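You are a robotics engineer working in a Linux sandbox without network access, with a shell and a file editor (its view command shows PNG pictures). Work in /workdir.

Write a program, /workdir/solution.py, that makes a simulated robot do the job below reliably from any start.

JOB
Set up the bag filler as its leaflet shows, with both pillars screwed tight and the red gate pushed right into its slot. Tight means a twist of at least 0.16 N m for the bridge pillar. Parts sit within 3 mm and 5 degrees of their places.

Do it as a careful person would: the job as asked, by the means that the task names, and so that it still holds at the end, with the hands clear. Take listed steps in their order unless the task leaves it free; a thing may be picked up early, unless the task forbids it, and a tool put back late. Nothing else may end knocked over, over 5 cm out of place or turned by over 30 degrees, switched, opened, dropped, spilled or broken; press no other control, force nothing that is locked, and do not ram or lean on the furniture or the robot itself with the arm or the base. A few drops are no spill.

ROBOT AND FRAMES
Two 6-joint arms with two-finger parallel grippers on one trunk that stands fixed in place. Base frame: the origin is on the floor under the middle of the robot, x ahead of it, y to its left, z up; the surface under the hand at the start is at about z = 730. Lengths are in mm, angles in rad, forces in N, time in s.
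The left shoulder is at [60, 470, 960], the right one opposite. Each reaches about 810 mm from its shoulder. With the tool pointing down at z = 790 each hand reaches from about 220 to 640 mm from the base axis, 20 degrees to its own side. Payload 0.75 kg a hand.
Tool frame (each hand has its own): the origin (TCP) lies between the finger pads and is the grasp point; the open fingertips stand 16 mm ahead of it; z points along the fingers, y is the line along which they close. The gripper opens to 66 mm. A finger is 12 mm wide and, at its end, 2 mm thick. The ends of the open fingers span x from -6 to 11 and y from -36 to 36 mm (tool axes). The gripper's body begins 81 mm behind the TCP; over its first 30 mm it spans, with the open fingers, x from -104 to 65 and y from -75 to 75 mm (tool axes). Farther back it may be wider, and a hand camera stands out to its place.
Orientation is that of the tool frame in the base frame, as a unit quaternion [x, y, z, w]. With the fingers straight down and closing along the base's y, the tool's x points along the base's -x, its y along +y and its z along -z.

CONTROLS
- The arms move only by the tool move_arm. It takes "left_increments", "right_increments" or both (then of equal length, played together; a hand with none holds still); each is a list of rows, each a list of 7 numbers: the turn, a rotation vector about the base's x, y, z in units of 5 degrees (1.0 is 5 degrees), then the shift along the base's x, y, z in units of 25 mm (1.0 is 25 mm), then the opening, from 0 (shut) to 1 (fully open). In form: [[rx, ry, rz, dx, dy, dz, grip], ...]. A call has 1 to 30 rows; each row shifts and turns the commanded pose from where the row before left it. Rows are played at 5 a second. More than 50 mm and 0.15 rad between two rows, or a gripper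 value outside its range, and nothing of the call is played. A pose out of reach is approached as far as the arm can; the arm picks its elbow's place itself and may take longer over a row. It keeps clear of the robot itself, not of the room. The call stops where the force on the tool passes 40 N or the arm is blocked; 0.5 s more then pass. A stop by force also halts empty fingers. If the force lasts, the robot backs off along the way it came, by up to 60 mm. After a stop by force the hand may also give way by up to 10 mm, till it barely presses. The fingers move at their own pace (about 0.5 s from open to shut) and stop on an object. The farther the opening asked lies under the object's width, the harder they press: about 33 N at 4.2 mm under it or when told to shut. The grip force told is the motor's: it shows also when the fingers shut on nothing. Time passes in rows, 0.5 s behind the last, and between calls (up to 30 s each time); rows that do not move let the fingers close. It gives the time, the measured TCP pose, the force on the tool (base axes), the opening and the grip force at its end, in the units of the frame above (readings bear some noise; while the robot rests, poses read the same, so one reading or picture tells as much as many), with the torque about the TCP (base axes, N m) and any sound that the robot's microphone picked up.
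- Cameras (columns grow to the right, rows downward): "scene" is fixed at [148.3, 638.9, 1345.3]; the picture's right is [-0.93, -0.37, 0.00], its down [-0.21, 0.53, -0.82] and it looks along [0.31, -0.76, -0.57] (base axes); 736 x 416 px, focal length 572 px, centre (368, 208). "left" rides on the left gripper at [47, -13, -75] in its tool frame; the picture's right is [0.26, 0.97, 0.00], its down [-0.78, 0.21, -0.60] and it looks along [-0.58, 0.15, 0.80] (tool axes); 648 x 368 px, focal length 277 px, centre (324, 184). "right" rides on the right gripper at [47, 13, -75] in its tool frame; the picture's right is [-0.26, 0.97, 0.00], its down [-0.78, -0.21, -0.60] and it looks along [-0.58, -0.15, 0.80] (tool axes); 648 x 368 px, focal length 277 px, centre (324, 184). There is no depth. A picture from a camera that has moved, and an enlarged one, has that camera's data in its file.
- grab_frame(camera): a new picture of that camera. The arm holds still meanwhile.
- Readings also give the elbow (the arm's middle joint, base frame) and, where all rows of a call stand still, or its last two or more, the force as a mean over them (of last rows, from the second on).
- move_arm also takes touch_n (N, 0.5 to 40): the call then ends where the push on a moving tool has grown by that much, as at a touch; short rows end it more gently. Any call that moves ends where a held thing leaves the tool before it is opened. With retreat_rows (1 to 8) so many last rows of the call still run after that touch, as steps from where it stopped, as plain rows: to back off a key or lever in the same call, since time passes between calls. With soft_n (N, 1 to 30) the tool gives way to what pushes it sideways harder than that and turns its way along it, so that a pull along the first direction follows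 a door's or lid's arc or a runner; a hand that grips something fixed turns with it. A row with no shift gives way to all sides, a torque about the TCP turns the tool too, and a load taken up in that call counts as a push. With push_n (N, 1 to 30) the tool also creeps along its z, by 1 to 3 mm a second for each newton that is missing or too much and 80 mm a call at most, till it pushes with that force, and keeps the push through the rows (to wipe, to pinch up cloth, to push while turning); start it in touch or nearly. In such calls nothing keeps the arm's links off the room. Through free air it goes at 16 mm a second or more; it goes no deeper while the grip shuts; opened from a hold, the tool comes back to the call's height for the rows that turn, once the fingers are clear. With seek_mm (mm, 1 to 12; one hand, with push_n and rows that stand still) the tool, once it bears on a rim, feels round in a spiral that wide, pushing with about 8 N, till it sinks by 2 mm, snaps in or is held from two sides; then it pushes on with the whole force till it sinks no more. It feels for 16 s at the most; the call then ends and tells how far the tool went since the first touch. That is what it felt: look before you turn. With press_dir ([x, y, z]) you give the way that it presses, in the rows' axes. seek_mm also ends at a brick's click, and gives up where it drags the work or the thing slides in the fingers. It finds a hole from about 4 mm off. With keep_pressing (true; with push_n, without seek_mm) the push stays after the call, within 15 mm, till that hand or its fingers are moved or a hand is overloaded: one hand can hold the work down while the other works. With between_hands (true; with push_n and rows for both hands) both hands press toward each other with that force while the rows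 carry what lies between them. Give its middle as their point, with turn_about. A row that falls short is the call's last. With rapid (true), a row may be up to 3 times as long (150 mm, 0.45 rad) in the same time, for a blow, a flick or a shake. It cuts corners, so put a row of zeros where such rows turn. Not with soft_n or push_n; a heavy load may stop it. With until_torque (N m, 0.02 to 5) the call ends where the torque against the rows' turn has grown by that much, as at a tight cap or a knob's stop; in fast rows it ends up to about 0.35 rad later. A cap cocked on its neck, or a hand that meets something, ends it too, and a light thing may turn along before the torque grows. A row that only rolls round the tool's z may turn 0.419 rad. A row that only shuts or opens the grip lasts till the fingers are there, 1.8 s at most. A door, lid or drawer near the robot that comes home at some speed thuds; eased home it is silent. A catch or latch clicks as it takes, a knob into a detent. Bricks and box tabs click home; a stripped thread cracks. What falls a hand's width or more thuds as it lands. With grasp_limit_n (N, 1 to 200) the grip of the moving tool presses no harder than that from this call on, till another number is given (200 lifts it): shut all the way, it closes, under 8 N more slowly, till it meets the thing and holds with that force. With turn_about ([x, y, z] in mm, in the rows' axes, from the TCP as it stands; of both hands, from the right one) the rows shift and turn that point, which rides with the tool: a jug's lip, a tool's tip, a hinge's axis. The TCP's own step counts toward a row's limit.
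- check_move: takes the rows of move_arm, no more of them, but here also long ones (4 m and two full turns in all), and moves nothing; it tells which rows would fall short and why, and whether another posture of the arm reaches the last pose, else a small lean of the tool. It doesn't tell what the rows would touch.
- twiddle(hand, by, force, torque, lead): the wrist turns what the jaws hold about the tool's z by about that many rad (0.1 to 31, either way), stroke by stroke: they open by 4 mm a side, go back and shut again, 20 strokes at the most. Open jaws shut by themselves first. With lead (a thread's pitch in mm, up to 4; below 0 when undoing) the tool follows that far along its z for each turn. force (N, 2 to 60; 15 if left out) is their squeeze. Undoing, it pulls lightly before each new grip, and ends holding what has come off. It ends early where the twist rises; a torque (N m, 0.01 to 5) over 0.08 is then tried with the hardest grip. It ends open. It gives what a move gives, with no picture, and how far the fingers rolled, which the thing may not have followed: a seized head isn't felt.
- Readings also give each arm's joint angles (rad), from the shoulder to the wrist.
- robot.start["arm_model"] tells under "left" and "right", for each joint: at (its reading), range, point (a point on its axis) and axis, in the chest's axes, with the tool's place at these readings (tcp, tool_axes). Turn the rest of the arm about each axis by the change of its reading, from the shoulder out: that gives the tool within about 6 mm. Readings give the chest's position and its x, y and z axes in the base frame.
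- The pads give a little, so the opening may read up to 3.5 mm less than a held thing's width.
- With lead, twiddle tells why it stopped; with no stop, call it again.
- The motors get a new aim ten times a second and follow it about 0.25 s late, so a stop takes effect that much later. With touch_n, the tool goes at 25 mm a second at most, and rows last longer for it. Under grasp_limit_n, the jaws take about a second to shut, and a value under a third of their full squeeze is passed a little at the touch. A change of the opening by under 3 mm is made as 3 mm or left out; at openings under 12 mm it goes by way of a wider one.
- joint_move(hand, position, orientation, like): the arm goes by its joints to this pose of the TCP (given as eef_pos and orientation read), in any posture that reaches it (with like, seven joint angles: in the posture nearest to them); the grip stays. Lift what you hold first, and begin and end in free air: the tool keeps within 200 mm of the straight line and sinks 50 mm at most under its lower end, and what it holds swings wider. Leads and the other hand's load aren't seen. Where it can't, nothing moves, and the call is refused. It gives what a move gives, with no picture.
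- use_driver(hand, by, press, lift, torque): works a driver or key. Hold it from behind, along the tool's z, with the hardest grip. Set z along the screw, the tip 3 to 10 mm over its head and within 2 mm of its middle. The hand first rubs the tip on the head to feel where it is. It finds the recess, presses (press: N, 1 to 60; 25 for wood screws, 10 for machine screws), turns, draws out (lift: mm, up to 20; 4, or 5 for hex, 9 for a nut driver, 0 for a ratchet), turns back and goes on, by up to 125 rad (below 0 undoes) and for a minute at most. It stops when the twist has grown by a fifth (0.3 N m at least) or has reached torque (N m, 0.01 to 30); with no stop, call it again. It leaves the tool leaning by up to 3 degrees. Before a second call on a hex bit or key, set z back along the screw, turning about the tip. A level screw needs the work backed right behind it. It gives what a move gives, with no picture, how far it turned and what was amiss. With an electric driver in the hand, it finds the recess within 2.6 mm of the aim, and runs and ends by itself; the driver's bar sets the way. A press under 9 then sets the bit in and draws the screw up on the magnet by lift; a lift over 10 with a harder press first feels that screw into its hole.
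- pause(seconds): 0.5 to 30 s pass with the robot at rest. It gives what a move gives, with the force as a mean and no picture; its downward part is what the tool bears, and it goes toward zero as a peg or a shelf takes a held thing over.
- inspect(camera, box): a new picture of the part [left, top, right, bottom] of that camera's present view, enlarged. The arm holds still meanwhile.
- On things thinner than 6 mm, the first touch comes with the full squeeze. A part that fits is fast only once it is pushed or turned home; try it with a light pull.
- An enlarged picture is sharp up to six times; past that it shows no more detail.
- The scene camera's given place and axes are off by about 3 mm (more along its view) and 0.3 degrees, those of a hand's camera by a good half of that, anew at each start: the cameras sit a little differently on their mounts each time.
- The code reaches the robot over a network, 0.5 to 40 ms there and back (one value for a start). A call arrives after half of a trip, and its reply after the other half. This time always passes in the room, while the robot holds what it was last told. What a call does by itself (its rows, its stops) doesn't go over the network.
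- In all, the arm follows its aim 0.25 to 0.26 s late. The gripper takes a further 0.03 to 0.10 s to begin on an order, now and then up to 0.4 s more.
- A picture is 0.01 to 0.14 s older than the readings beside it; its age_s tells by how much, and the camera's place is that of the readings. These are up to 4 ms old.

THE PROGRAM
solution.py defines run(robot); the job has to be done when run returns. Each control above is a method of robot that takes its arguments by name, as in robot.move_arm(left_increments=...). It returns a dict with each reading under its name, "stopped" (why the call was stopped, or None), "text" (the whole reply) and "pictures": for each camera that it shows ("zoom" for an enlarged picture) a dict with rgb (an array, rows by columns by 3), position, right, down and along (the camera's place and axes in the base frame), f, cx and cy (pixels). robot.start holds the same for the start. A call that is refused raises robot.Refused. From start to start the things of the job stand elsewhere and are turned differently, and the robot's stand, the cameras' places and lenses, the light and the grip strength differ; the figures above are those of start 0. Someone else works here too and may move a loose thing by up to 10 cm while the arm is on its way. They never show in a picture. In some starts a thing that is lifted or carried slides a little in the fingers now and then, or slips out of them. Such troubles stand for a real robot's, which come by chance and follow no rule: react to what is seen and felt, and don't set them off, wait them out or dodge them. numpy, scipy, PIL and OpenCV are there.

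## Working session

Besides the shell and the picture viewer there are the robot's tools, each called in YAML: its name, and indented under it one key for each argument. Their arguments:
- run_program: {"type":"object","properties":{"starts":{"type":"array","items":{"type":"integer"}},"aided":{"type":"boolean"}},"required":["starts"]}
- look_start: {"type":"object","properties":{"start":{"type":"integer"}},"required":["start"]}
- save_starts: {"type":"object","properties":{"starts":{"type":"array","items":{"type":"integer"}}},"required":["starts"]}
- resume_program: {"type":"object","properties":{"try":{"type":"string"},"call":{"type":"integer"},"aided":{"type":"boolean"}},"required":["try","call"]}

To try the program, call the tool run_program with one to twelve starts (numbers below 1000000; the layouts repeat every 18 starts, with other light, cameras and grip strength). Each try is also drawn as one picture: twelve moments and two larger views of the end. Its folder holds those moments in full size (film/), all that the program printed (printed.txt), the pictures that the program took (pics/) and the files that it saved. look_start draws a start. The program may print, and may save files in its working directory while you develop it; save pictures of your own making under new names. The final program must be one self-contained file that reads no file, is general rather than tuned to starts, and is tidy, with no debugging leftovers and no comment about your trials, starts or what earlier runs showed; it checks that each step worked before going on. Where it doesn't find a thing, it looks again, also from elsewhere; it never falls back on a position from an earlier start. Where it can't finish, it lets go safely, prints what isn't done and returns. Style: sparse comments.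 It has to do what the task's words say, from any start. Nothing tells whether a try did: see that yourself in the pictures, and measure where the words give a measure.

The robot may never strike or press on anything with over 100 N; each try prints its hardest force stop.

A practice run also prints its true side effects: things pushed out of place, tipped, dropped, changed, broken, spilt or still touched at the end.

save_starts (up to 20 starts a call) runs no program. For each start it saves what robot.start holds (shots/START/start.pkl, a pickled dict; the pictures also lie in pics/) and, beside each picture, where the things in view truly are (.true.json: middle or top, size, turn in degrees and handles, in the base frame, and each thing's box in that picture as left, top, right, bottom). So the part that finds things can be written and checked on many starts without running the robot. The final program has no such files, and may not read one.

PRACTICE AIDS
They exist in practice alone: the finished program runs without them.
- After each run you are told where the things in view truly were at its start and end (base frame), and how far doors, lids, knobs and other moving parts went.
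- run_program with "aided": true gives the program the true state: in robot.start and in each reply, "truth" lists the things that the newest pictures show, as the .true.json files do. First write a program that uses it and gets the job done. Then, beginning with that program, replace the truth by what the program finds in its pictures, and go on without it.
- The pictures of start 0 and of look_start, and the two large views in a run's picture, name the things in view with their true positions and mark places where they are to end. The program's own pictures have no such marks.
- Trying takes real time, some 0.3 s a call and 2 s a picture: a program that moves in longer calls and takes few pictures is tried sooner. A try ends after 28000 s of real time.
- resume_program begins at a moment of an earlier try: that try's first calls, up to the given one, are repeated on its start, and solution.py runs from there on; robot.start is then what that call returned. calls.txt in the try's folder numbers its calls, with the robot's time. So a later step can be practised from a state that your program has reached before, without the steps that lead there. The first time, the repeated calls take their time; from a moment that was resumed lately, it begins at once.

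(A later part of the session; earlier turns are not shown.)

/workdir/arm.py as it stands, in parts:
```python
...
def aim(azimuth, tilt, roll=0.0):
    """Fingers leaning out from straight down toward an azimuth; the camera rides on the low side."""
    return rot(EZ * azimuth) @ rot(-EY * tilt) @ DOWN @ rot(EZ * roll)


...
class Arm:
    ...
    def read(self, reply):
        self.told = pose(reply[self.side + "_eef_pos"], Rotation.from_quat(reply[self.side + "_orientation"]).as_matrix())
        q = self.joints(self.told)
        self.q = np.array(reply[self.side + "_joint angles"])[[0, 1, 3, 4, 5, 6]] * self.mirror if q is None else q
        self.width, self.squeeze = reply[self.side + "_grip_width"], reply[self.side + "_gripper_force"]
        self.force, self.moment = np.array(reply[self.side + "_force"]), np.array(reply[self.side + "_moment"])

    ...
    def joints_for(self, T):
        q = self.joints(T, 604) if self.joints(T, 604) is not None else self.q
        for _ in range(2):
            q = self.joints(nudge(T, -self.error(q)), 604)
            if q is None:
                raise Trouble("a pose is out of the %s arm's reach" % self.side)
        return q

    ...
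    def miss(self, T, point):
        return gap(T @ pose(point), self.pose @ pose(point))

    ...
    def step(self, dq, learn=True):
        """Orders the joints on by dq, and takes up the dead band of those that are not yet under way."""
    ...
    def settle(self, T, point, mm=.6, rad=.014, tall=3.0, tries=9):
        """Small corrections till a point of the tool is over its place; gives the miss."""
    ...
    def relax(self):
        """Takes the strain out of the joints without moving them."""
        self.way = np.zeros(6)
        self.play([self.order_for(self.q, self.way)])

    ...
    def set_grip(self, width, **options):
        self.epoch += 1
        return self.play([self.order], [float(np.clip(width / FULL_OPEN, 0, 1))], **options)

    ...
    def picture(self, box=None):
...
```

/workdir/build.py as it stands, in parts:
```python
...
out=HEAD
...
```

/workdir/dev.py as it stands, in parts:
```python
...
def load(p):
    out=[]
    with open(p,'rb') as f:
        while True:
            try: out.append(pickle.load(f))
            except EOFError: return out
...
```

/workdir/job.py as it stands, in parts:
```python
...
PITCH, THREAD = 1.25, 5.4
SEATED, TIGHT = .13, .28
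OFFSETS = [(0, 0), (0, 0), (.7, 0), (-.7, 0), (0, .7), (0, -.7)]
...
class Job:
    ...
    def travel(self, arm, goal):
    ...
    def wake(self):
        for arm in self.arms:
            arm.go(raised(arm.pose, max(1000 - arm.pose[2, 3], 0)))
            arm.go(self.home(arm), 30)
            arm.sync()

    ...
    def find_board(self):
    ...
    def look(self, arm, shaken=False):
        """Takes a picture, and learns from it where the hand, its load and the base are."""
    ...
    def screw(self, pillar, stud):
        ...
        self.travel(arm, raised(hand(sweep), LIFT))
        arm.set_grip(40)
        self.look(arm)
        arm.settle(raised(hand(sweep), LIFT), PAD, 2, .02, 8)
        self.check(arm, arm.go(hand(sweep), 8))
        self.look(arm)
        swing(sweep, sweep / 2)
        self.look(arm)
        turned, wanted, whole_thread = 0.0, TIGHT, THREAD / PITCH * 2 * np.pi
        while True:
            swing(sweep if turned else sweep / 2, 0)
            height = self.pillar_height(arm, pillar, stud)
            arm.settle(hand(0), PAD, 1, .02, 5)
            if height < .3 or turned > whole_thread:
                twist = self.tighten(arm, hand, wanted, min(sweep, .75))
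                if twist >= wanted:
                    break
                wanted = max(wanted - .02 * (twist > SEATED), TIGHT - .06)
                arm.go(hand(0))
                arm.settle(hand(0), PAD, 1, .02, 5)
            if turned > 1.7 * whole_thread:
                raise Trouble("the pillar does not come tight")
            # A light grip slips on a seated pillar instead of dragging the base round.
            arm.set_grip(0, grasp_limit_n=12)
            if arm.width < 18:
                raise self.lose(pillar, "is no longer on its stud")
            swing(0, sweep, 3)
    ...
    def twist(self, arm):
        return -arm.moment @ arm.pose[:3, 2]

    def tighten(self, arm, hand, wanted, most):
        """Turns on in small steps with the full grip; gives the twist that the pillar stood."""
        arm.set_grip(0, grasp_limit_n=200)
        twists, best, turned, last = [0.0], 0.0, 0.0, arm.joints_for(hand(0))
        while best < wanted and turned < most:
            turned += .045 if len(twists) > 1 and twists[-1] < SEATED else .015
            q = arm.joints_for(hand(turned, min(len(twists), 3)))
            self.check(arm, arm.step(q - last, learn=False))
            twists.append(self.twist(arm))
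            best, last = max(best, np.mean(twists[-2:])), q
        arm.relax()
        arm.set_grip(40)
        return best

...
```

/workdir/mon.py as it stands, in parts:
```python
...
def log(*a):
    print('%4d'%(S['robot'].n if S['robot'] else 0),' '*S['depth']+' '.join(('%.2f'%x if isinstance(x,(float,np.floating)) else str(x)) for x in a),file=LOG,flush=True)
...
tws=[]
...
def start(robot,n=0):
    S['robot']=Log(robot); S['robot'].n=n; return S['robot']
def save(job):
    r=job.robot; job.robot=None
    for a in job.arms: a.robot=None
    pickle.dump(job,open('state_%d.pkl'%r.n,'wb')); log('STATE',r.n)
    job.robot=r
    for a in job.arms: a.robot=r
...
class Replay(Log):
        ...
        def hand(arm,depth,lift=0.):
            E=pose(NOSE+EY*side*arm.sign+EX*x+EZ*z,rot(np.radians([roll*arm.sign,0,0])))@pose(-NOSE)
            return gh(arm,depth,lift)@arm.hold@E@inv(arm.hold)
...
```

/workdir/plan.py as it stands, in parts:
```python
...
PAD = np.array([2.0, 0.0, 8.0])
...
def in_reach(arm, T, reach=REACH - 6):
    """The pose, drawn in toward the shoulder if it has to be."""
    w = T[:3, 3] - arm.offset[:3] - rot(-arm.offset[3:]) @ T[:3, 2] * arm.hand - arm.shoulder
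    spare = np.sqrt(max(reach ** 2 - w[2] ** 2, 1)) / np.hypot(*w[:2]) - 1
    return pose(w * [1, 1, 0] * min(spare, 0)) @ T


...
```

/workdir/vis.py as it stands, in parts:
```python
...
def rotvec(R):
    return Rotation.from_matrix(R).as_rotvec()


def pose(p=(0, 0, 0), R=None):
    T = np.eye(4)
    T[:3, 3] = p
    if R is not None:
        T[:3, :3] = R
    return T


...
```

```bash
cd /workdir && cat > undo.py <<'E'
"""dev: records what turns while a pillar is tightened, and the twist that undoes it"""
from mon import *
def state(job,arm,y):
    tr=job.robot.grab_frame(camera=arm.side)['truth']; tr=tr['things'] if isinstance(tr,dict) else tr
    p=[t for t in tr if 'pillar' in t['name'] and t['foot_top_z'][0]>750 and abs(t['centre'][1]-y)<20]; b=[t for t in tr if t['name']=='filler base']
    return (p[0]['yaw'] if p else np.nan),(b[0]['yaw'] if b else np.nan)
def stroke(job,arm,hand,a,steps,y,press=3):
    arm.go(hand(a)); arm.settle(hand(a),PAD,1,.02,8); arm.set_grip(0,grasp_limit_n=200)
    last=arm.joints_for(hand(a)); out=[]; R0=arm.pose[:3,:3]
    def rec(a): out.append((Job.twist(job,arm),Job.twist(job,arm),*state(job,arm,y),np.degrees(rotvec(arm.pose[:3,:3]@R0.T)[2]),np.degrees(a),arm.width,arm.squeeze,*arm.force,*arm.moment,*arm.miss(hand(a),PAD)))
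    rec(a)
    for k,d in enumerate(steps):
        a+=d; q=arm.joints_for(hand(a,min(k+1,press))); arm.step(q-last,learn=False); last=q; rec(a)
    tws.clear(); arm.relax(); arm.set_grip(40); job.look(arm,shaken=True)
    return np.array(out)
def install():
    tighten=Job.tighten
    def f(job,arm,hand,wanted,most):
        y=hand(0)[1,3]
        r=tighten(job,arm,hand,wanted,most)
        if r<wanted: return r
        n=len(job.mounted)
        for k in range(2): np.save('more%d%d.npy'%(n,k),stroke(job,arm,hand,0,[.025]*28,y))
        np.save('undo%d.npy'%n,stroke(job,arm,hand,1.1,[-.025]*40,y))
        return r
    Job.tighten=f
    steps=Job.steps; Job.steps=lambda job: steps(job)[:3]+steps(job)[-1:]
def go(robot):
    try: J.run(start(robot))
    except: log(traceback.format_exc())
E
cat > solution.py <<'E'
import sys; sys.path.insert(0,'/workdir')
from undo import *
install()
run=go
E
cat > pl.py <<'E'
import numpy as np,glob,cv2,sys
W,H=320,250; rows=[]
for folder in sorted(glob.glob('runs/%s*'%sys.argv[1])):
  ims=[]
  for f in sorted(glob.glob(folder+'/more*.npy')+glob.glob(folder+'/undo*.npy'),key=lambda f:(f.split('/')[-1][4],f)):
    d=np.load(f); im=np.full((H,W,3),255,np.uint8); s=-1 if 'undo' in f else 1
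    Y=lambda v:int(220-v*s*400); X=lambda k:int(20+k*295/len(d)); Z=lambda v:int(220+v*s*4)
    for v in (0,.1,.2,.3,.4,.5): cv2.line(im,(0,Y(v*s)),(W,Y(v*s)),(200,200,200)); cv2.putText(im,'%.1f'%v,(0,Y(v*s)),0,.35,(0,0,0))
    for c,col,fn in((1,(0,0,255),Y),(2,(255,0,0),Z),(3,(0,160,0),Z),(4,(0,0,0),Z)):
        v=d[:,c]-(d[0,c] if c>1 else 0); v=(v+180)%360-180
        cv2.polylines(im,[np.array([(X(k),fn(x)) for k,x in enumerate(v) if np.isfinite(x)],np.int32)],False,col,1)
    cv2.putText(im,f[9:]+' %dN'%d[3,7],(30,12),0,.45,(0,0,0)); ims.append(im)
  while len(ims)<6: ims.append(np.zeros((H,W,3),np.uint8))
  rows.append(np.hstack(ims[:6]))
cv2.imwrite('tmp/a.png',np.vstack(rows))
E
```

```text
(no output)
```

run_program:
  starts: [82,85,86,91]
  aided: true

```text
start 82: the program ran to its end; ended at 822 s after 876 calls; force stops 0; side effects: none; picture: runs/070_start82/film.png
truly, at the start (base frame, mm): catch cup middle [436.0, 97.0, 758.0], turned -54.0 degrees; hopper bridge middle [355.0, -45.0, 758.0], turned 47.0 degrees; slide gate middle [406.0, 178.0, 763.0], turned -90.0 degrees; button hopper middle [540.0, -240.0, 782.0], turned -90.0 degrees; hopper cover middle [357.0, -187.0, 754.0], turned 0.0 degrees; bridge pillar middle [550.0, 165.0, 788.0], turned -90.0 degrees; bridge pillar middle [550.0, 105.0, 788.0], turned -90.0 degrees; filler board middle [450.0, -50.0, 744.0], turned -90.0 degrees; filler base middle [510.0, -50.0, 753.0], turned -90.0 degrees
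truly, at the end (base frame, mm): catch cup middle [436.0, 98.0, 758.0], turned -54.0 degrees; hopper bridge middle [356.0, -45.0, 758.0], turned 48.0 degrees; slide gate middle [406.0, 179.0, 763.0], turned -90.0 degrees; button hopper middle [541.0, -239.0, 782.0], turned -90.0 degrees; hopper cover middle [358.0, -186.0, 754.0], turned 0.0 degrees; bridge pillar middle [510.0, -115.0, 805.0], turned -140.0 degrees; bridge pillar middle [505.0, 21.0, 805.0], turned -88.0 degrees
The bag filler is set up.

start 85: the program ran to its end; ended at 754 s after 823 calls; force stops 0; side effects: none; picture: runs/070_start85/film.png
truly, at the start (base frame, mm): catch cup middle [370.0, 53.0, 758.0], turned -90.0 degrees; hopper bridge middle [320.0, -100.0, 760.0], turned -90.0 degrees; slide gate middle [355.0, 128.0, 763.0], turned -90.0 degrees; button hopper middle [490.0, -290.0, 782.0], turned -90.0 degrees; hopper cover middle [337.0, -270.0, 754.0], turned 86.0 degrees; bridge pillar middle [500.0, 115.0, 788.0], turned -90.0 degrees; bridge pillar middle [500.0, 55.0, 788.0], turned -90.0 degrees; filler base middle [460.0, -100.0, 753.0], turned -90.0 degrees; filler board middle [400.0, -100.0, 744.0], turned -90.0 degrees; bag filler leaflet middle [708.0, -53.0, 863.0], turned -93.0 degrees
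truly, at the end (base frame, mm): catch cup middle [371.0, 54.0, 758.0], turned -90.0 degrees; hopper bridge middle [321.0, -99.0, 760.0], turned -90.0 degrees; slide gate middle [357.0, 129.0, 763.0], turned -90.0 degrees; button hopper middle [491.0, -289.0, 782.0], turned -90.0 degrees; hopper cover middle [338.0, -269.0, 754.0], turned 86.0 degrees; bridge pillar middle [462.0, -31.0, 805.0], turned -97.0 degrees; bridge pillar middle [462.0, -167.0, 805.0], turned -122.0 degrees; filler board middle [401.0, -99.0, 744.0], turned -90.0 degrees; filler base middle [462.0, -99.0, 753.0], turned -90.0 degrees
The bag filler is set up.

start 86: the program ran to its end; ended at 812 s after 897 calls; force stops 0; side effects: none; picture: runs/070_start86/film.png
truly, at the start (base frame, mm): catch cup middle [484.0, 145.0, 758.0], turned -78.0 degrees; hopper bridge middle [324.0, -16.0, 758.0], turned 99.0 degrees; slide gate middle [406.0, 228.0, 763.0], turned -90.0 degrees; button hopper middle [540.0, -190.0, 782.0], turned -90.0 degrees; hopper cover middle [423.0, -192.0, 754.0], turned 70.0 degrees; bridge pillar middle [550.0, 215.0, 788.0], turned -90.0 degrees; bridge pillar middle [550.0, 155.0, 788.0], turned -90.0 degrees; filler board middle [450.0, 0.0, 744.0], turned -90.0 degrees; filler base middle [510.0, 0.0, 753.0], turned -90.0 degrees
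truly, at the end (base frame, mm): catch cup middle [485.0, 145.0, 758.0], turned -78.0 degrees; hopper bridge middle [325.0, -16.0, 758.0], turned 99.0 degrees; slide gate middle [406.0, 228.0, 763.0], turned -90.0 degrees; button hopper middle [541.0, -190.0, 782.0], turned -90.0 degrees; hopper cover middle [424.0, -192.0, 754.0], turned 70.0 degrees; bridge pillar middle [512.0, 67.0, 805.0], turned -80.0 degrees; bridge pillar middle [511.0, -69.0, 805.0], turned -118.0 degrees
The bag filler is set up.

start 91: the program ran to its end; ended at 898 s after 970 calls; force stops 0; side effects: none; picture: runs/070_start91/film.png
truly, at the start (base frame, mm): catch cup middle [401.0, 70.0, 758.0], turned -46.0 degrees; hopper bridge middle [362.0, -74.0, 759.0], turned -4.0 degrees; slide gate middle [406.0, 178.0, 763.0], turned -90.0 degrees; button hopper middle [540.0, -240.0, 782.0], turned -90.0 degrees; hopper cover middle [358.0, -227.0, 754.0], turned 60.0 degrees; bridge pillar middle [550.0, 165.0, 788.0], turned -90.0 degrees; bridge pillar middle [550.0, 105.0, 788.0], turned -90.0 degrees; filler board middle [450.0, -50.0, 744.0], turned -90.0 degrees; filler base middle [510.0, -50.0, 753.0], turned -90.0 degrees
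truly, at the end (base frame, mm): catch cup middle [401.0, 71.0, 758.0], turned -46.0 degrees; hopper bridge middle [362.0, -72.0, 759.0], turned -4.0 degrees; slide gate middle [406.0, 179.0, 763.0], turned -90.0 degrees; button hopper middle [541.0, -239.0, 782.0], turned -90.0 degrees; hopper cover middle [359.0, -226.0, 754.0], turned 60.0 degrees; bridge pillar middle [511.0, -116.0, 805.0], turned -107.0 degrees; bridge pillar middle [506.0, 20.0, 805.0], turned -62.0 degrees
The bag filler is set up.
```

```bash
cd /workdir && cp tmp/final_v3.py solution.py && python3 pl.py 070; grep -h -E 'sound [^N]|Trace|!!' runs/070*/mon.txt | cut -c1-150
```

```text
 479      !! lift Trouble the pillar slid in the fingers
  90      !! lift Trouble the pillar slid in the fingers
```

View /workdir/tmp/a.png

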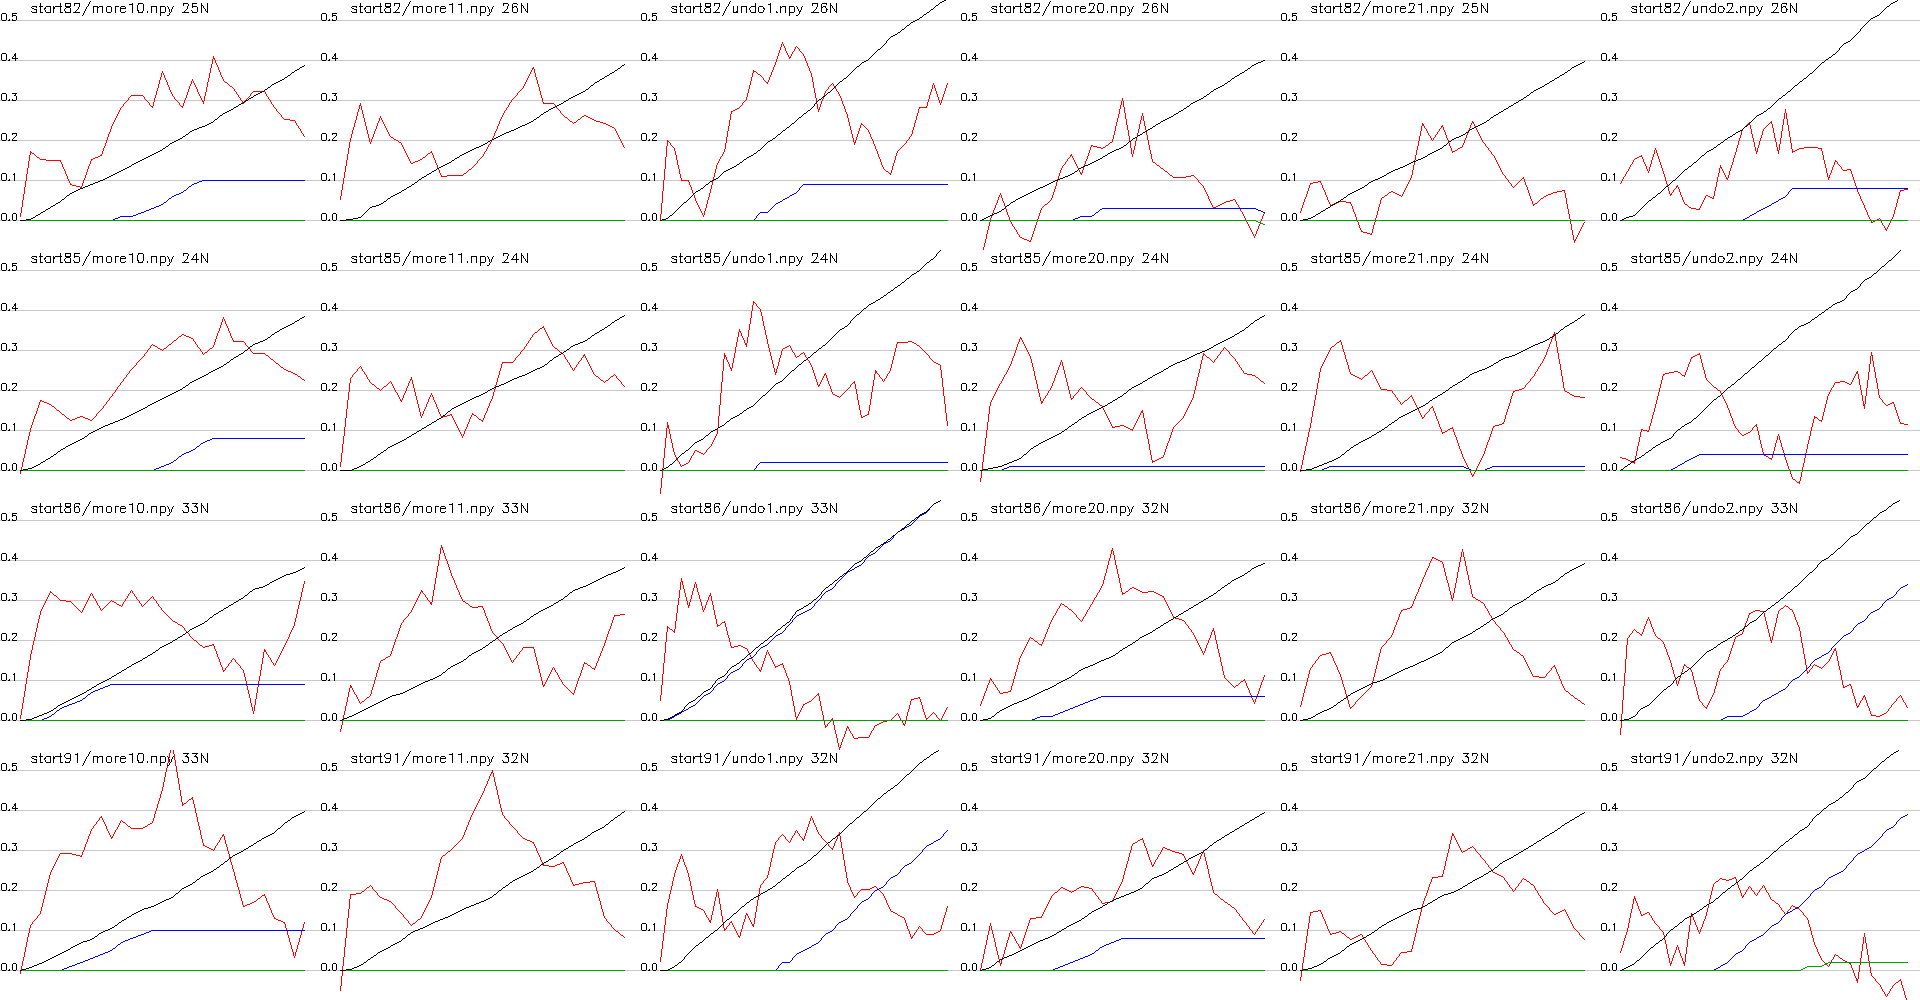

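```bash
cd /workdir && cat > tw.py <<'E'
import glob,re,numpy as np,sys,collections
free=collections.defaultdict(list); grips=[]; cnt=[]
for f in sorted(glob.glob('runs/05[789]*/mon.txt')+glob.glob('runs/06[0-7]*/mon.txt')):
    s=open(f).read(); g=[float(x) for x in re.findall(r'grip 0 2[23]\.\d+ ([\d.]+)',s)]; grips.append(max(g) if g else 0)
    for b in s.split('STROKES')[1:]:
        t=int(b.split()[1]); T=[float(x) for x in re.findall(r'TIGHTEN (-?[\d.]+)',b)]
        if T: cnt.append(len(T))
        for x in T[:-2]: free[t].append(x)
for t in sorted(free): print(t,sorted(free[t]))
print(np.percentile([g for g in grips if g],[0,5,25,50,75,95,100]),np.bincount(cnt))
E
python3 tw.py
```

```text
0 [0.06, 0.07, 0.08, 0.09, 0.09, 0.1, 0.11]
24 [0.0, 0.02, 0.02, 0.16, 0.25, 0.26]
[20.3   22.965 27.475 33.    33.3   33.6   33.7  ] [ 0 76 71  9  2]
```

```bash
cd /workdir && python3 - <<'E'
def sub(f,a,b):
    s=open(f).read(); assert s.count(a)==1,(f,a,s.count(a)); open(f,'w').write(s.replace(a,b))
sub('job.py','SEATED, TIGHT = .13, .28','SEATED, TIGHT = .15, .36')
sub('job.py','turned, wanted, whole_thread = 0.0, TIGHT, THREAD','turned, firm_strokes, whole_thread = 0.0, 0, THREAD')
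sub('job.py','''                twist = self.tighten(arm, hand, wanted, min(sweep, .75))
                if twist >= wanted:
                    break
                wanted = max(wanted - .02 * (twist > SEATED), TIGHT - .06)
''','''                # The twist reads roughly, so unless it is clearly enough the pillar gets all that the fingers can give.
                twist = self.tighten(arm, hand, min(sweep, .85))
                firm_strokes += twist > SEATED
                if twist >= TIGHT or firm_strokes == 3:
                    break
''')
sub('job.py','''    def tighten(self, arm, hand, wanted, most):''','''    def tighten(self, arm, hand, most):''')
sub('job.py','''        while best < wanted and turned < most:
            turned += .045 if len(twists) > 1 and twists[-1] < SEATED else .015
''','''        while best < TIGHT and turned < most - .02:
            turned += .035
''')
E
cat > undo.py <<'E'
"""dev: undoes each pillar after the job has tightened it, and records twist against its true turn"""
from mon import *
def state(job,arm,y):
    tr=job.robot.grab_frame(camera=arm.side)['truth']; tr=tr['things'] if isinstance(tr,dict) else tr
    p=[t for t in tr if 'pillar' in t['name'] and t['foot_top_z'][0]>750 and abs(t['centre'][1]-y)<20]; b=[t for t in tr if t['name']=='filler base']
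    return (p[0]['yaw'] if p else np.nan),(b[0]['yaw'] if b else np.nan)
def stroke(job,arm,hand,a,steps,y,press=3):
    arm.go(hand(a)); arm.settle(hand(a),PAD,1,.02,8); arm.set_grip(0,grasp_limit_n=200)
    last=arm.joints_for(hand(a)); out=[]; R0=arm.pose[:3,:3]
    def rec(a): out.append((Job.twist(job,arm),Job.twist(job,arm),*state(job,arm,y),np.degrees(rotvec(arm.pose[:3,:3]@R0.T)[2]),np.degrees(a),arm.width,arm.squeeze))
    rec(a)
    for k,d in enumerate(steps):
        a+=d; q=arm.joints_for(hand(a,min(k+1,press))); arm.step(q-last,learn=False); last=q; rec(a)
    tws.clear(); arm.relax(); arm.set_grip(40); job.look(arm,shaken=True)
    return np.array(out)
def install():
    tighten=Job.tighten; firm={}
    def f(job,arm,hand,most):
        y=hand(0)[1,3]; n=len(job.mounted); s0=state(job,arm,y)
        r=tighten(job,arm,hand,most); s1=state(job,arm,y)
        log('TURNED',n,r,(s0[0]-s1[0]+180)%360-180,s1[1]-s0[1])
        firm[n]=firm.get(n,0)+(r>SEATED)
        if r<TIGHT and firm[n]<3: return r
        out=[]
        for k in range(4):
            out.append(stroke(job,arm,hand,.95-.1*k,[-.035]*24,y))
            if ((out[-1][-1,2]-out[0][0,2])%360)>38 and ((out[-1][-1,2]-out[0][0,2])%360)<300: break
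        np.save('undo%d.npy'%n,np.vstack(out))
        return r
    Job.tighten=f
    steps=Job.steps; Job.steps=lambda job: steps(job)[:3]+steps(job)[-1:]
def go(robot):
    try: J.run(start(robot))
    except: log(traceback.format_exc())
E
cat > solution.py <<'E'
import sys; sys.path.insert(0,'/workdir')
from undo import *
install()
run=go
E
for f in runs/06[237]*/mon.txt; do echo "$(grep -m1 -E 'grip 0 2[23]\.' $f | awk '{print $5}') $(grep STROKES $f | awk '{printf "t%s ",$4}') $(dirname $f | sed 's/.*start//')"; done | sort -n | head -14 | tr '\n' ';'
```

```text
19.80 t0 t12  81;19.80 t0 t16  71;20.90 t0 t16  88;21.00 t0 t16  92;22.70 t0 t0  57;22.90 t0 t0  75;23.00 t0 t0  79;23.90 t0 t16  70;24.00 t0 t16  85;24.80 t0 t24  59;25.90 t0 t24  82;27.00 t0 t24  78;27.80 t0 t16  74;28.20 t0 t12  63;
```

run_program:
  starts: [81,71,88,92,57,85,59,82,86,91,84,87]
  aided: true

```text
start 81: the program ran to its end; ended at 730 s after 683 calls; force stops 0; side effects: none; picture: runs/071_start81/film.png
truly, at the start (base frame, mm): catch cup middle [370.0, 53.0, 758.0], turned -90.0 degrees; hopper bridge middle [320.0, -100.0, 760.0], turned -90.0 degrees; slide gate middle [356.0, 128.0, 763.0], turned -90.0 degrees; button hopper middle [490.0, -290.0, 782.0], turned -90.0 degrees; hopper cover middle [364.0, -270.0, 754.0], turned 94.0 degrees; bridge pillar middle [500.0, 115.0, 788.0], turned -90.0 degrees; bridge pillar middle [500.0, 55.0, 788.0], turned -90.0 degrees; filler board middle [400.0, -100.0, 744.0], turned -90.0 degrees; filler base middle [460.0, -100.0, 753.0], turned -90.0 degrees; bag filler leaflet middle [687.0, -124.0, 863.0], turned -89.0 degrees
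truly, at the end (base frame, mm): catch cup middle [371.0, 54.0, 758.0], turned -90.0 degrees; hopper bridge middle [321.0, -99.0, 760.0], turned -90.0 degrees; slide gate middle [356.0, 129.0, 763.0], turned -90.0 degrees; button hopper middle [491.0, -289.0, 782.0], turned -90.0 degrees; hopper cover middle [365.0, -269.0, 754.0], turned 94.0 degrees; bridge pillar middle [460.0, -31.0, 805.0], turned -42.0 degrees; bridge pillar middle [462.0, -167.0, 805.0], turned -137.0 degrees; filler board middle [401.0, -99.0, 744.0], turned -90.0 degrees; filler base middle [461.0, -99.0, 753.0], turned -89.0 degrees
The bag filler is set up.

start 71: the program ran to its end; ended at 780 s after 747 calls; force stops 0; side effects: none; picture: runs/071_start71/film.png
truly, at the start (base frame, mm): catch cup middle [370.0, 53.0, 758.0], turned -90.0 degrees; hopper bridge middle [320.0, -100.0, 760.0], turned -90.0 degrees; slide gate middle [356.0, 128.0, 763.0], turned -90.0 degrees; button hopper middle [490.0, -290.0, 782.0], turned -90.0 degrees; hopper cover middle [322.0, -298.0, 754.0], turned 116.0 degrees; bridge pillar middle [500.0, 115.0, 788.0], turned -90.0 degrees; bridge pillar middle [500.0, 55.0, 788.0], turned -90.0 degrees; filler board middle [400.0, -100.0, 744.0], turned -90.0 degrees; filler base middle [460.0, -100.0, 753.0], turned -90.0 degrees; bag filler leaflet middle [711.0, -185.0, 863.0], turned -99.0 degrees
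truly, at the end (base frame, mm): catch cup middle [371.0, 54.0, 758.0], turned -90.0 degrees; hopper bridge middle [321.0, -99.0, 760.0], turned -90.0 degrees; slide gate middle [357.0, 129.0, 763.0], turned -90.0 degrees; button hopper middle [491.0, -289.0, 782.0], turned -90.0 degrees; hopper cover middle [323.0, -297.0, 754.0], turned 116.0 degrees; bridge pillar middle [457.0, -31.0, 805.0], turned -52.0 degrees; bridge pillar middle [461.0, -167.0, 805.0], turned -61.0 degrees; filler board middle [401.0, -99.0, 744.0], turned -90.0 degrees; filler base middle [459.0, -99.0, 753.0], turned -89.0 degrees
The bag filler is set up.

start 88: the program ran to its end; ended at 752 s after 722 calls; force stops 0; side effects: none; picture: runs/071_start88/film.png
truly, at the start (base frame, mm): catch cup middle [420.0, 3.0, 758.0], turned -90.0 degrees; hopper bridge middle [373.0, -129.0, 760.0], turned 62.0 degrees; slide gate middle [406.0, 78.0, 763.0], turned -90.0 degrees; button hopper middle [540.0, -340.0, 782.0], turned -90.0 degrees; hopper cover middle [329.0, -283.0, 754.0], turned 90.0 degrees; bridge pillar middle [550.0, 65.0, 788.0], turned -90.0 degrees; bridge pillar middle [550.0, 5.0, 788.0], turned -90.0 degrees; filler board middle [450.0, -150.0, 744.0], turned -90.0 degrees; filler base middle [510.0, -150.0, 753.0], turned -90.0 degrees; bag filler leaflet middle [739.0, -247.0, 863.0], turned -91.0 degrees
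truly, at the end (base frame, mm): catch cup middle [421.0, 4.0, 758.0], turned -90.0 degrees; hopper bridge middle [374.0, -129.0, 760.0], turned 61.0 degrees; slide gate middle [406.0, 79.0, 763.0], turned -90.0 degrees; button hopper middle [541.0, -340.0, 782.0], turned -90.0 degrees; hopper cover middle [330.0, -282.0, 754.0], turned 90.0 degrees; bridge pillar middle [507.0, -82.0, 805.0], turned -42.0 degrees; bridge pillar middle [508.0, -218.0, 805.0], turned -54.0 degrees; filler board middle [451.0, -149.0, 744.0], turned -90.0 degrees; filler base middle [508.0, -150.0, 753.0], turned -90.0 degrees
The bag filler is set up.

start 92: the program ran to its end; ended at 814 s after 796 calls; force stops 0; side effects: none; picture: runs/071_start92/film.png
truly, at the start (base frame, mm): catch cup middle [370.0, 53.0, 758.0], turned -90.0 degrees; hopper bridge middle [297.0, 6.0, 758.0], turned -94.0 degrees; slide gate middle [356.0, 128.0, 763.0], turned -90.0 degrees; button hopper middle [490.0, -290.0, 782.0], turned -90.0 degrees; hopper cover middle [283.0, -206.0, 754.0], turned -161.0 degrees; bridge pillar middle [500.0, 115.0, 788.0], turned -90.0 degrees; bridge pillar middle [500.0, 55.0, 788.0], turned -90.0 degrees; filler board middle [400.0, -100.0, 744.0], turned -90.0 degrees; filler base middle [460.0, -100.0, 753.0], turned -90.0 degrees; bag filler leaflet middle [695.0, -14.0, 863.0], turned -93.0 degrees
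truly, at the end (base frame, mm): catch cup middle [371.0, 54.0, 758.0], turned -90.0 degrees; hopper bridge middle [298.0, 8.0, 758.0], turned -94.0 degrees; slide gate middle [357.0, 129.0, 763.0], turned -90.0 degrees; button hopper middle [491.0, -289.0, 782.0], turned -90.0 degrees; hopper cover middle [284.0, -205.0, 754.0], turned -161.0 degrees; bridge pillar middle [458.0, -31.0, 805.0], turned -69.0 degrees; bridge pillar middle [461.0, -166.0, 805.0], turned -68.0 degrees; filler board middle [401.0, -99.0, 744.0], turned -90.0 degrees; filler base middle [459.0, -99.0, 753.0], turned -89.0 degrees
The bag filler is set up.

start 57: the program ran to its end; ended at 670 s after 568 calls; force stops 0; side effects: none; picture: runs/071_start57/film.png
truly, at the start (base frame, mm): catch cup middle [370.0, 153.0, 758.0], turned -90.0 degrees; hopper bridge middle [320.0, 0.0, 760.0], turned -90.0 degrees; slide gate middle [356.0, 228.0, 763.0], turned -90.0 degrees; button hopper middle [490.0, -190.0, 782.0], turned -90.0 degrees; hopper cover middle [350.0, -190.0, 754.0], turned -90.0 degrees; bridge pillar middle [500.0, 215.0, 788.0], turned -90.0 degrees; bridge pillar middle [500.0, 155.0, 788.0], turned -90.0 degrees; filler board middle [400.0, 0.0, 744.0], turned -90.0 degrees; filler base middle [460.0, 0.0, 753.0], turned -90.0 degrees
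truly, at the end (base frame, mm): catch cup middle [371.0, 153.0, 758.0], turned -90.0 degrees; hopper bridge middle [321.0, 0.0, 760.0], turned -90.0 degrees; slide gate middle [357.0, 228.0, 763.0], turned -90.0 degrees; button hopper middle [491.0, -190.0, 782.0], turned -90.0 degrees; hopper cover middle [351.0, -190.0, 754.0], turned -90.0 degrees; bridge pillar middle [461.0, 68.0, 805.0], turned -74.0 degrees; bridge pillar middle [461.0, -68.0, 805.0], turned -64.0 degrees
The bag filler is set up.

start 85: the program ran to its end; ended at 743 s after 727 calls; force stops 0; side effects: none; picture: runs/071_start85/film.png
truly, at the start (base frame, mm): catch cup middle [370.0, 53.0, 758.0], turned -90.0 degrees; hopper bridge middle [320.0, -100.0, 760.0], turned -90.0 degrees; slide gate middle [355.0, 128.0, 763.0], turned -90.0 degrees; button hopper middle [490.0, -290.0, 782.0], turned -90.0 degrees; hopper cover middle [337.0, -270.0, 754.0], turned 86.0 degrees; bridge pillar middle [500.0, 115.0, 788.0], turned -90.0 degrees; bridge pillar middle [500.0, 55.0, 788.0], turned -90.0 degrees; filler base middle [460.0, -100.0, 753.0], turned -90.0 degrees; filler board middle [400.0, -100.0, 744.0], turned -90.0 degrees; bag filler leaflet middle [708.0, -53.0, 863.0], turned -93.0 degrees
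truly, at the end (base frame, mm): catch cup middle [371.0, 54.0, 758.0], turned -90.0 degrees; hopper bridge middle [321.0, -99.0, 760.0], turned -90.0 degrees; slide gate middle [356.0, 129.0, 763.0], turned -90.0 degrees; button hopper middle [491.0, -289.0, 782.0], turned -90.0 degrees; hopper cover middle [338.0, -269.0, 754.0], turned 86.0 degrees; bridge pillar middle [457.0, -31.0, 805.0], turned -71.0 degrees; bridge pillar middle [461.0, -167.0, 805.0], turned -76.0 degrees; filler board middle [401.0, -99.0, 744.0], turned -90.0 degrees; filler base middle [459.0, -99.0, 753.0], turned -88.0 degrees
The bag filler is set up.

start 59: the program ran to its end; ended at 922 s after 928 calls; force stops 0; side effects: none; picture: runs/071_start59/film.png
truly, at the start (base frame, mm): catch cup middle [420.0, 103.0, 758.0], turned -90.0 degrees; hopper bridge middle [370.0, -50.0, 760.0], turned -90.0 degrees; slide gate middle [405.0, 178.0, 763.0], turned -90.0 degrees; button hopper middle [540.0, -240.0, 782.0], turned -90.0 degrees; hopper cover middle [330.0, -206.0, 754.0], turned -163.0 degrees; bridge pillar middle [550.0, 165.0, 788.0], turned -90.0 degrees; bridge pillar middle [550.0, 105.0, 788.0], turned -90.0 degrees; filler board middle [450.0, -50.0, 744.0], turned -90.0 degrees; filler base middle [510.0, -50.0, 753.0], turned -90.0 degrees; bag filler leaflet middle [736.0, -89.0, 863.0], turned -86.0 degrees
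truly, at the end (base frame, mm): catch cup middle [422.0, 103.0, 758.0], turned -90.0 degrees; hopper bridge middle [372.0, -50.0, 760.0], turned -90.0 degrees; slide gate middle [407.0, 178.0, 763.0], turned -90.0 degrees; button hopper middle [542.0, -240.0, 782.0], turned -90.0 degrees; hopper cover middle [332.0, -206.0, 754.0], turned -163.0 degrees; bridge pillar middle [514.0, -117.0, 805.0], turned -99.0 degrees; bridge pillar middle [509.0, 19.0, 805.0], turned -24.0 degrees
The bag filler is set up.

start 82: the program ran to its end; ended at 822 s after 746 calls; force stops 0; side effects: none; picture: runs/071_start82/film.png
truly, at the start (base frame, mm): catch cup middle [436.0, 97.0, 758.0], turned -54.0 degrees; hopper bridge middle [355.0, -45.0, 758.0], turned 47.0 degrees; slide gate middle [406.0, 178.0, 763.0], turned -90.0 degrees; button hopper middle [540.0, -240.0, 782.0], turned -90.0 degrees; hopper cover middle [357.0, -187.0, 754.0], turned 0.0 degrees; bridge pillar middle [550.0, 165.0, 788.0], turned -90.0 degrees; bridge pillar middle [550.0, 105.0, 788.0], turned -90.0 degrees; filler board middle [450.0, -50.0, 744.0], turned -90.0 degrees; filler base middle [510.0, -50.0, 753.0], turned -90.0 degrees
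truly, at the end (base frame, mm): catch cup middle [437.0, 97.0, 758.0], turned -54.0 degrees; hopper bridge middle [357.0, -46.0, 758.0], turned 47.0 degrees; slide gate middle [407.0, 178.0, 763.0], turned -90.0 degrees; button hopper middle [541.0, -240.0, 782.0], turned -90.0 degrees; hopper cover middle [358.0, -187.0, 754.0], turned 0.0 degrees; bridge pillar middle [510.0, -117.0, 805.0], turned -111.0 degrees; bridge pillar middle [506.0, 19.0, 805.0], turned -22.0 degrees
The bag filler is set up.

start 86: the program ran to its end; ended at 822 s after 773 calls; force stops 0; side effects: none; picture: runs/071_start86/film.png
truly, at the start (base frame, mm): catch cup middle [484.0, 145.0, 758.0], turned -78.0 degrees; hopper bridge middle [324.0, -16.0, 758.0], turned 99.0 degrees; slide gate middle [406.0, 228.0, 763.0], turned -90.0 degrees; button hopper middle [540.0, -190.0, 782.0], turned -90.0 degrees; hopper cover middle [423.0, -192.0, 754.0], turned 70.0 degrees; bridge pillar middle [550.0, 215.0, 788.0], turned -90.0 degrees; bridge pillar middle [550.0, 155.0, 788.0], turned -90.0 degrees; filler board middle [450.0, 0.0, 744.0], turned -90.0 degrees; filler base middle [510.0, 0.0, 753.0], turned -90.0 degrees
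truly, at the end (base frame, mm): catch cup middle [485.0, 145.0, 758.0], turned -78.0 degrees; hopper bridge middle [325.0, -16.0, 758.0], turned 99.0 degrees; slide gate middle [406.0, 228.0, 763.0], turned -90.0 degrees; button hopper middle [541.0, -190.0, 782.0], turned -90.0 degrees; hopper cover middle [424.0, -192.0, 754.0], turned 70.0 degrees; bridge pillar middle [511.0, 67.0, 805.0], turned -80.0 degrees; bridge pillar middle [509.0, -69.0, 805.0], turned -102.0 degrees
The bag filler is set up.

start 91: the program ran to its end; ended at 760 s after 703 calls; force stops 0; side effects: none; picture: runs/071_start91/film.png
truly, at the start (base frame, mm): catch cup middle [401.0, 70.0, 758.0], turned -46.0 degrees; hopper bridge middle [362.0, -74.0, 759.0], turned -4.0 degrees; slide gate middle [406.0, 178.0, 763.0], turned -90.0 degrees; button hopper middle [540.0, -240.0, 782.0], turned -90.0 degrees; hopper cover middle [358.0, -227.0, 754.0], turned 60.0 degrees; bridge pillar middle [550.0, 165.0, 788.0], turned -90.0 degrees; bridge pillar middle [550.0, 105.0, 788.0], turned -90.0 degrees; filler board middle [450.0, -50.0, 744.0], turned -90.0 degrees; filler base middle [510.0, -50.0, 753.0], turned -90.0 degrees
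truly, at the end (base frame, mm): catch cup middle [402.0, 70.0, 758.0], turned -46.0 degrees; hopper bridge middle [363.0, -73.0, 759.0], turned -4.0 degrees; slide gate middle [406.0, 178.0, 763.0], turned -90.0 degrees; button hopper middle [541.0, -240.0, 782.0], turned -90.0 degrees; hopper cover middle [359.0, -227.0, 754.0], turned 60.0 degrees; bridge pillar middle [509.0, -117.0, 805.0], turned -64.0 degrees; bridge pillar middle [508.0, 19.0, 805.0], turned -23.0 degrees
The bag filler is set up.

start 84: the program ran to its end; ended at 622 s after 469 calls; force stops 0; side effects: none; picture: runs/071_start84/film.png
truly, at the start (base frame, mm): catch cup middle [415.0, 139.0, 758.0], turned 178.0 degrees; hopper bridge middle [309.0, 14.0, 760.0], turned 95.0 degrees; slide gate middle [356.0, 228.0, 763.0], turned -90.0 degrees; button hopper middle [490.0, -190.0, 782.0], turned -90.0 degrees; hopper cover middle [313.0, -189.0, 754.0], turned 116.0 degrees; bridge pillar middle [500.0, 215.0, 788.0], turned -90.0 degrees; bridge pillar middle [500.0, 155.0, 788.0], turned -90.0 degrees; filler board middle [400.0, 0.0, 744.0], turned -90.0 degrees; filler base middle [460.0, 0.0, 753.0], turned -90.0 degrees
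truly, at the end (base frame, mm): catch cup middle [416.0, 139.0, 758.0], turned 178.0 degrees; hopper bridge middle [310.0, 14.0, 760.0], turned 95.0 degrees; slide gate middle [356.0, 228.0, 763.0], turned -90.0 degrees; button hopper middle [491.0, -190.0, 782.0], turned -90.0 degrees; hopper cover middle [314.0, -189.0, 754.0], turned 116.0 degrees; bridge pillar middle [459.0, 68.0, 805.0], turned -73.0 degrees; bridge pillar middle [459.0, -68.0, 805.0], turned -13.0 degrees
The bag filler is set up.

start 87: the program ran to its end; ended at 830 s after 800 calls; force stops 0; side effects: none; picture: runs/071_start87/film.png
truly, at the start (base frame, mm): catch cup middle [413.0, -93.0, 758.0], turned -105.0 degrees; hopper bridge middle [325.0, -22.0, 758.0], turned 87.0 degrees; slide gate middle [405.0, 128.0, 763.0], turned -90.0 degrees; button hopper middle [540.0, -290.0, 782.0], turned -90.0 degrees; hopper cover middle [333.0, -304.0, 754.0], turned 166.0 degrees; bridge pillar middle [550.0, 115.0, 788.0], turned -90.0 degrees; bridge pillar middle [550.0, 55.0, 788.0], turned -90.0 degrees; filler board middle [450.0, -100.0, 744.0], turned -90.0 degrees; filler base middle [510.0, -100.0, 753.0], turned -90.0 degrees; bag filler leaflet middle [752.0, -209.0, 863.0], turned -88.0 degrees
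truly, at the end (base frame, mm): catch cup middle [414.0, -92.0, 758.0], turned -105.0 degrees; hopper bridge middle [326.0, -21.0, 758.0], turned 87.0 degrees; slide gate middle [407.0, 129.0, 763.0], turned -90.0 degrees; button hopper middle [541.0, -289.0, 782.0], turned -90.0 degrees; hopper cover middle [334.0, -303.0, 754.0], turned 166.0 degrees; bridge pillar middle [511.0, -167.0, 805.0], turned -39.0 degrees; bridge pillar middle [505.0, -32.0, 805.0], turned -24.0 degrees; filler board middle [451.0, -99.0, 744.0], turned -90.0 degrees
The bag filler is set up.
```

```bash
cd /workdir && cp tmp/final_v3.py solution.py && cat > ft.py <<'E'
import numpy as np,glob,sys,re,cv2
ims=[]
for f in sorted(glob.glob('runs/%s*/undo*.npy'%sys.argv[1])):
    d=np.load(f); d=d[np.isfinite(d[:,2])&np.isfinite(d[:,3])]; th=((d[:,2]-d[:,3])-(d[0,2]-d[0,3])+180)%360-180
    ok=np.r_[False,np.diff(th)>=1]; t=th[ok]; m=-d[ok,0]; best=(9,np.nan,0)
    for t0 in np.arange(4,45,.25) if len(t) else []:
        r=np.maximum(t0-t,0); c=np.clip(np.mean(m-.0125*r),-.08,.09); e=np.sqrt(np.mean((.0125*r+c-m)**2))
        if e<best[0]: best=(e,t0,c)
    s=open(f.rsplit('/',1)[0]+'/mon.txt').read(); n=f[-5]
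    print(f[9:-4],'%dN'%d[3,7],'t'+re.findall(r'STROKES \w+ (\d+)',s)[int(n)-1],'undone',th.max(),'tight %.2f'%(best[1]*.0125),'free %.2f rms %.3f'%(best[2],best[0]),' '.join('%s/%d/%d'%(a,float(b),float(c)) for a,b,c in re.findall(r'TURNED %s (\S+) ([-\d.]+) ([-\d.]+)'%n,s)))
E
python3 ft.py 071; grep -h -E 'sound [^N]|Trace|!!' runs/071*/mon.txt | cut -c1-150
```

```text
start57/undo1 23N t0 undone 75.0 tight 0.37 free 0.04 rms 0.047 0.08/48/0 0.33/12/0 0.32/0/0 0.35/1/0
start57/undo2 23N t0 undone 40.0 tight 0.32 free 0.06 rms 0.032 0.37/10/0
start59/undo1 24N t0 undone 50.0 tight 0.36 free 0.05 rms 0.026 0.05/49/0 0.35/14/0 0.36/0/0
start59/undo2 25N t24 undone 73.0 tight 0.33 free -0.00 rms 0.037 0.04/49/0 0.03/47/0 0.24/13/0 0.25/1/0 0.21/0/0
start71/undo1 20N t0 undone 72.0 tight 0.33 free 0.08 rms 0.045 0.07/46/0 0.31/36/0 0.36/7/0
start71/undo2 20N t16 undone 45.0 tight 0.37 free 0.01 rms 0.036 0.04/47/0 0.32/12/0 0.27/0/0 0.29/0/0
start81/undo1 19N t0 undone 47.0 tight 0.31 free 0.08 rms 0.034 0.37/9/0
start81/undo2 20N t12 undone 58.0 tight 0.34 free 0.01 rms 0.042 0.31/11/0 0.31/0/0 0.30/0/0
start82/undo1 26N t0 undone 40.0 tight 0.33 free 0.04 rms 0.028 0.06/49/0 0.38/12/0
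start82/undo2 25N t24 undone 77.0 tight 0.28 free 0.01 rms 0.029 0.00/44/0 0.22/13/1 0.21/0/0 0.24/0/0
start84/undo1 32N t0 undone 42.0 tight 0.36 free 0.06 rms 0.025 0.09/47/-1 0.40/12/0
start84/undo2 32N t0 undone 39.0 tight 0.32 free 0.03 rms 0.030 0.39/6/0
start85/undo1 23N t0 undone 44.0 tight 0.38 free 0.04 rms 0.047 0.09/48/0 0.36/13/0
start85/undo2 23N t16 undone 37.0 tight 0.30 free 0.04 rms 0.041 0.28/14/0 0.29/0/0 0.28/0/0
start86/undo1 32N t16 undone 82.0 tight 0.38 free -0.03 rms 0.044 0.34/20/0 0.35/0/0 0.37/0/0
start86/undo2 32N t16 undone 46.0 tight 0.33 free 0.02 rms 0.026 0.34/26/0 0.36/0/0
start87/undo1 30N t0 undone 85.0 tight 0.34 free 0.07 rms 0.028 0.38/13/0
start87/undo2 30N t20 undone 72.0 tight 0.34 free -0.01 rms 0.042 0.01/47/0 0.28/13/1 0.27/-1/0 0.33/0/0
start88/undo1 21N t0 undone 42.0 tight 0.36 free 0.03 rms 0.021 0.08/48/-1 0.39/11/0
start88/undo2 20N t16 undone 75.0 tight 0.33 free 0.02 rms 0.046 0.26/14/0 0.34/0/0 0.35/-1/0
start91/undo1 33N t0 undone 76.0 tight 0.33 free 0.08 rms 0.031 0.09/48/0 0.09/49/-1 0.38/14/0
start91/undo2 33N t24 undone 69.0 tight 0.35 free -0.03 rms 0.049 0.36/15/0
start92/undo1 21N t0 undone 69.0 tight 0.34 free 0.06 rms 0.028 0.09/47/0 0.40/11/0
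start92/undo2 21N t16 undone 46.0 tight 0.27 free 0.05 rms 0.041 0.03/48/0 0.28/12/0 0.29/0/0 0.31/0/0
  62      !! lift Trouble the pillar slid in the fingers
 474      !! lift Trouble the pillar slid in the fingers
```

```bash
cd /workdir && ls runs/002*/pics runs/003*/pics runs/004*/pics | head -60; ls tmp/*.png | head -40; ls pics | head
```

```text
runs/002_start0/pics:
000_left.json
000_left.png
000_right.json
000_right.png
000_scene.json
000_scene.png
001_zoom.json
001_zoom.png
002_zoom.json
002_zoom.png
003_zoom.json
003_zoom.png
004_zoom.json
004_zoom.png
005_zoom.json
005_zoom.png
006_zoom.json
006_zoom.png
007_zoom.json
007_zoom.png
008_zoom.json
008_zoom.png
009_zoom.json
009_zoom.png
010_zoom.json
010_zoom.png
011_zoom.json
011_zoom.png

runs/003_start0/pics:
000_left.json
000_left.png
000_right.json
000_right.png
000_scene.json
000_scene.png
061_left.json
061_left.png

runs/004_start0/pics:
000_left.json
000_left.png
000_right.json
000_right.png
000_scene.json
000_scene.png

runs/004_start3/pics:
000_left.json
000_left.png
000_right.json
000_right.png
000_scene.json
000_scene.png
tmp/a.png
tmp/b.png
tmp/c.png
```

```bash
cd /workdir && cat > solution.py <<'E'
import sys; sys.path.insert(0,'/workdir')
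from mon import *
def run(robot):
    job=Job(start(robot)); job.wake(); job.find_board(); arm=job.arms[1]
    job.travel(arm,in_reach(arm,pose((456,-114,986),aim(.25,0)))); job.look(arm)
    z=arm.picture([235,145,397,237]); cv2.imwrite('top.png',z.rgb.astype(np.uint8)[...,::-1])
    job.travel(arm,in_reach(arm,pose((470,-50,1010),aim(0,.75)))); p=arm.picture(); cv2.imwrite('all.png',p.rgb.astype(np.uint8)[...,::-1])
    for k,(u,v) in enumerate([(u,v) for v in (0,92,184) for u in (162,324)]):
        z=arm.picture([u,v,u+162,v+92]); cv2.imwrite('z%d.png'%k,z.rgb.astype(np.uint8)[...,::-1])
E
```

```text
(no output)
```

run_program:
  starts: [2]
  aided: true

```text
start 2: the program ran to its end; ended at 19 s after 18 calls; force stops 0; side effects: none; picture: runs/072_start2/film.png
truly, at the start (base frame, mm): catch cup middle [370.0, 53.0, 758.0], turned -90.0 degrees; hopper bridge middle [297.0, 6.0, 758.0], turned -94.0 degrees; slide gate middle [355.0, 128.0, 763.0], turned -90.0 degrees; button hopper middle [490.0, -290.0, 782.0], turned -90.0 degrees; hopper cover middle [283.0, -206.0, 754.0], turned -161.0 degrees; bridge pillar middle [500.0, 115.0, 788.0], turned -90.0 degrees; bridge pillar middle [500.0, 55.0, 788.0], turned -90.0 degrees; filler board middle [400.0, -100.0, 744.0], turned -90.0 degrees; filler base middle [460.0, -100.0, 753.0], turned -90.0 degrees; bag filler leaflet middle [695.0, -14.0, 863.0], turned -93.0 degrees
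truly, at the end (base frame, mm): catch cup middle [370.0, 53.0, 758.0], turned -90.0 degrees; hopper bridge middle [297.0, 6.0, 758.0], turned -94.0 degrees; slide gate middle [355.0, 128.0, 763.0], turned -90.0 degrees; button hopper middle [490.0, -290.0, 782.0], turned -90.0 degrees; hopper cover middle [283.0, -206.0, 754.0], turned -161.0 degrees; bridge pillar middle [500.0, 115.0, 788.0], turned -90.0 degrees; bridge pillar middle [500.0, 55.0, 788.0], turned -90.0 degrees; filler base middle [460.0, -100.0, 753.0], turned -90.0 degrees; filler board middle [400.0, -100.0, 744.0], turned -90.0 degrees; bag filler leaflet middle [695.0, -14.0, 863.0], turned -93.0 degrees
```

```bash
cd /workdir && cp tmp/final_v3.py solution.py && python3 - <<'E'
import cv2,numpy as np,glob
d=glob.glob('runs/072*')[0]; R=lambda n:cv2.resize(cv2.imread(d+'/'+n+'.png'),(648,368))
z=[R('z%d'%k) for k in range(6)]
A=np.vstack([np.hstack(z[i:i+2]) for i in (0,2,4)]); B=np.vstack([R('top'),R('all'),R('all')*0])
cv2.imwrite('tmp/a.png',cv2.rotate(np.hstack([A,B]),cv2.ROTATE_180)); print(cv2.imread(d+'/top.png').shape)
E
```

```text
(368, 648, 3)
```

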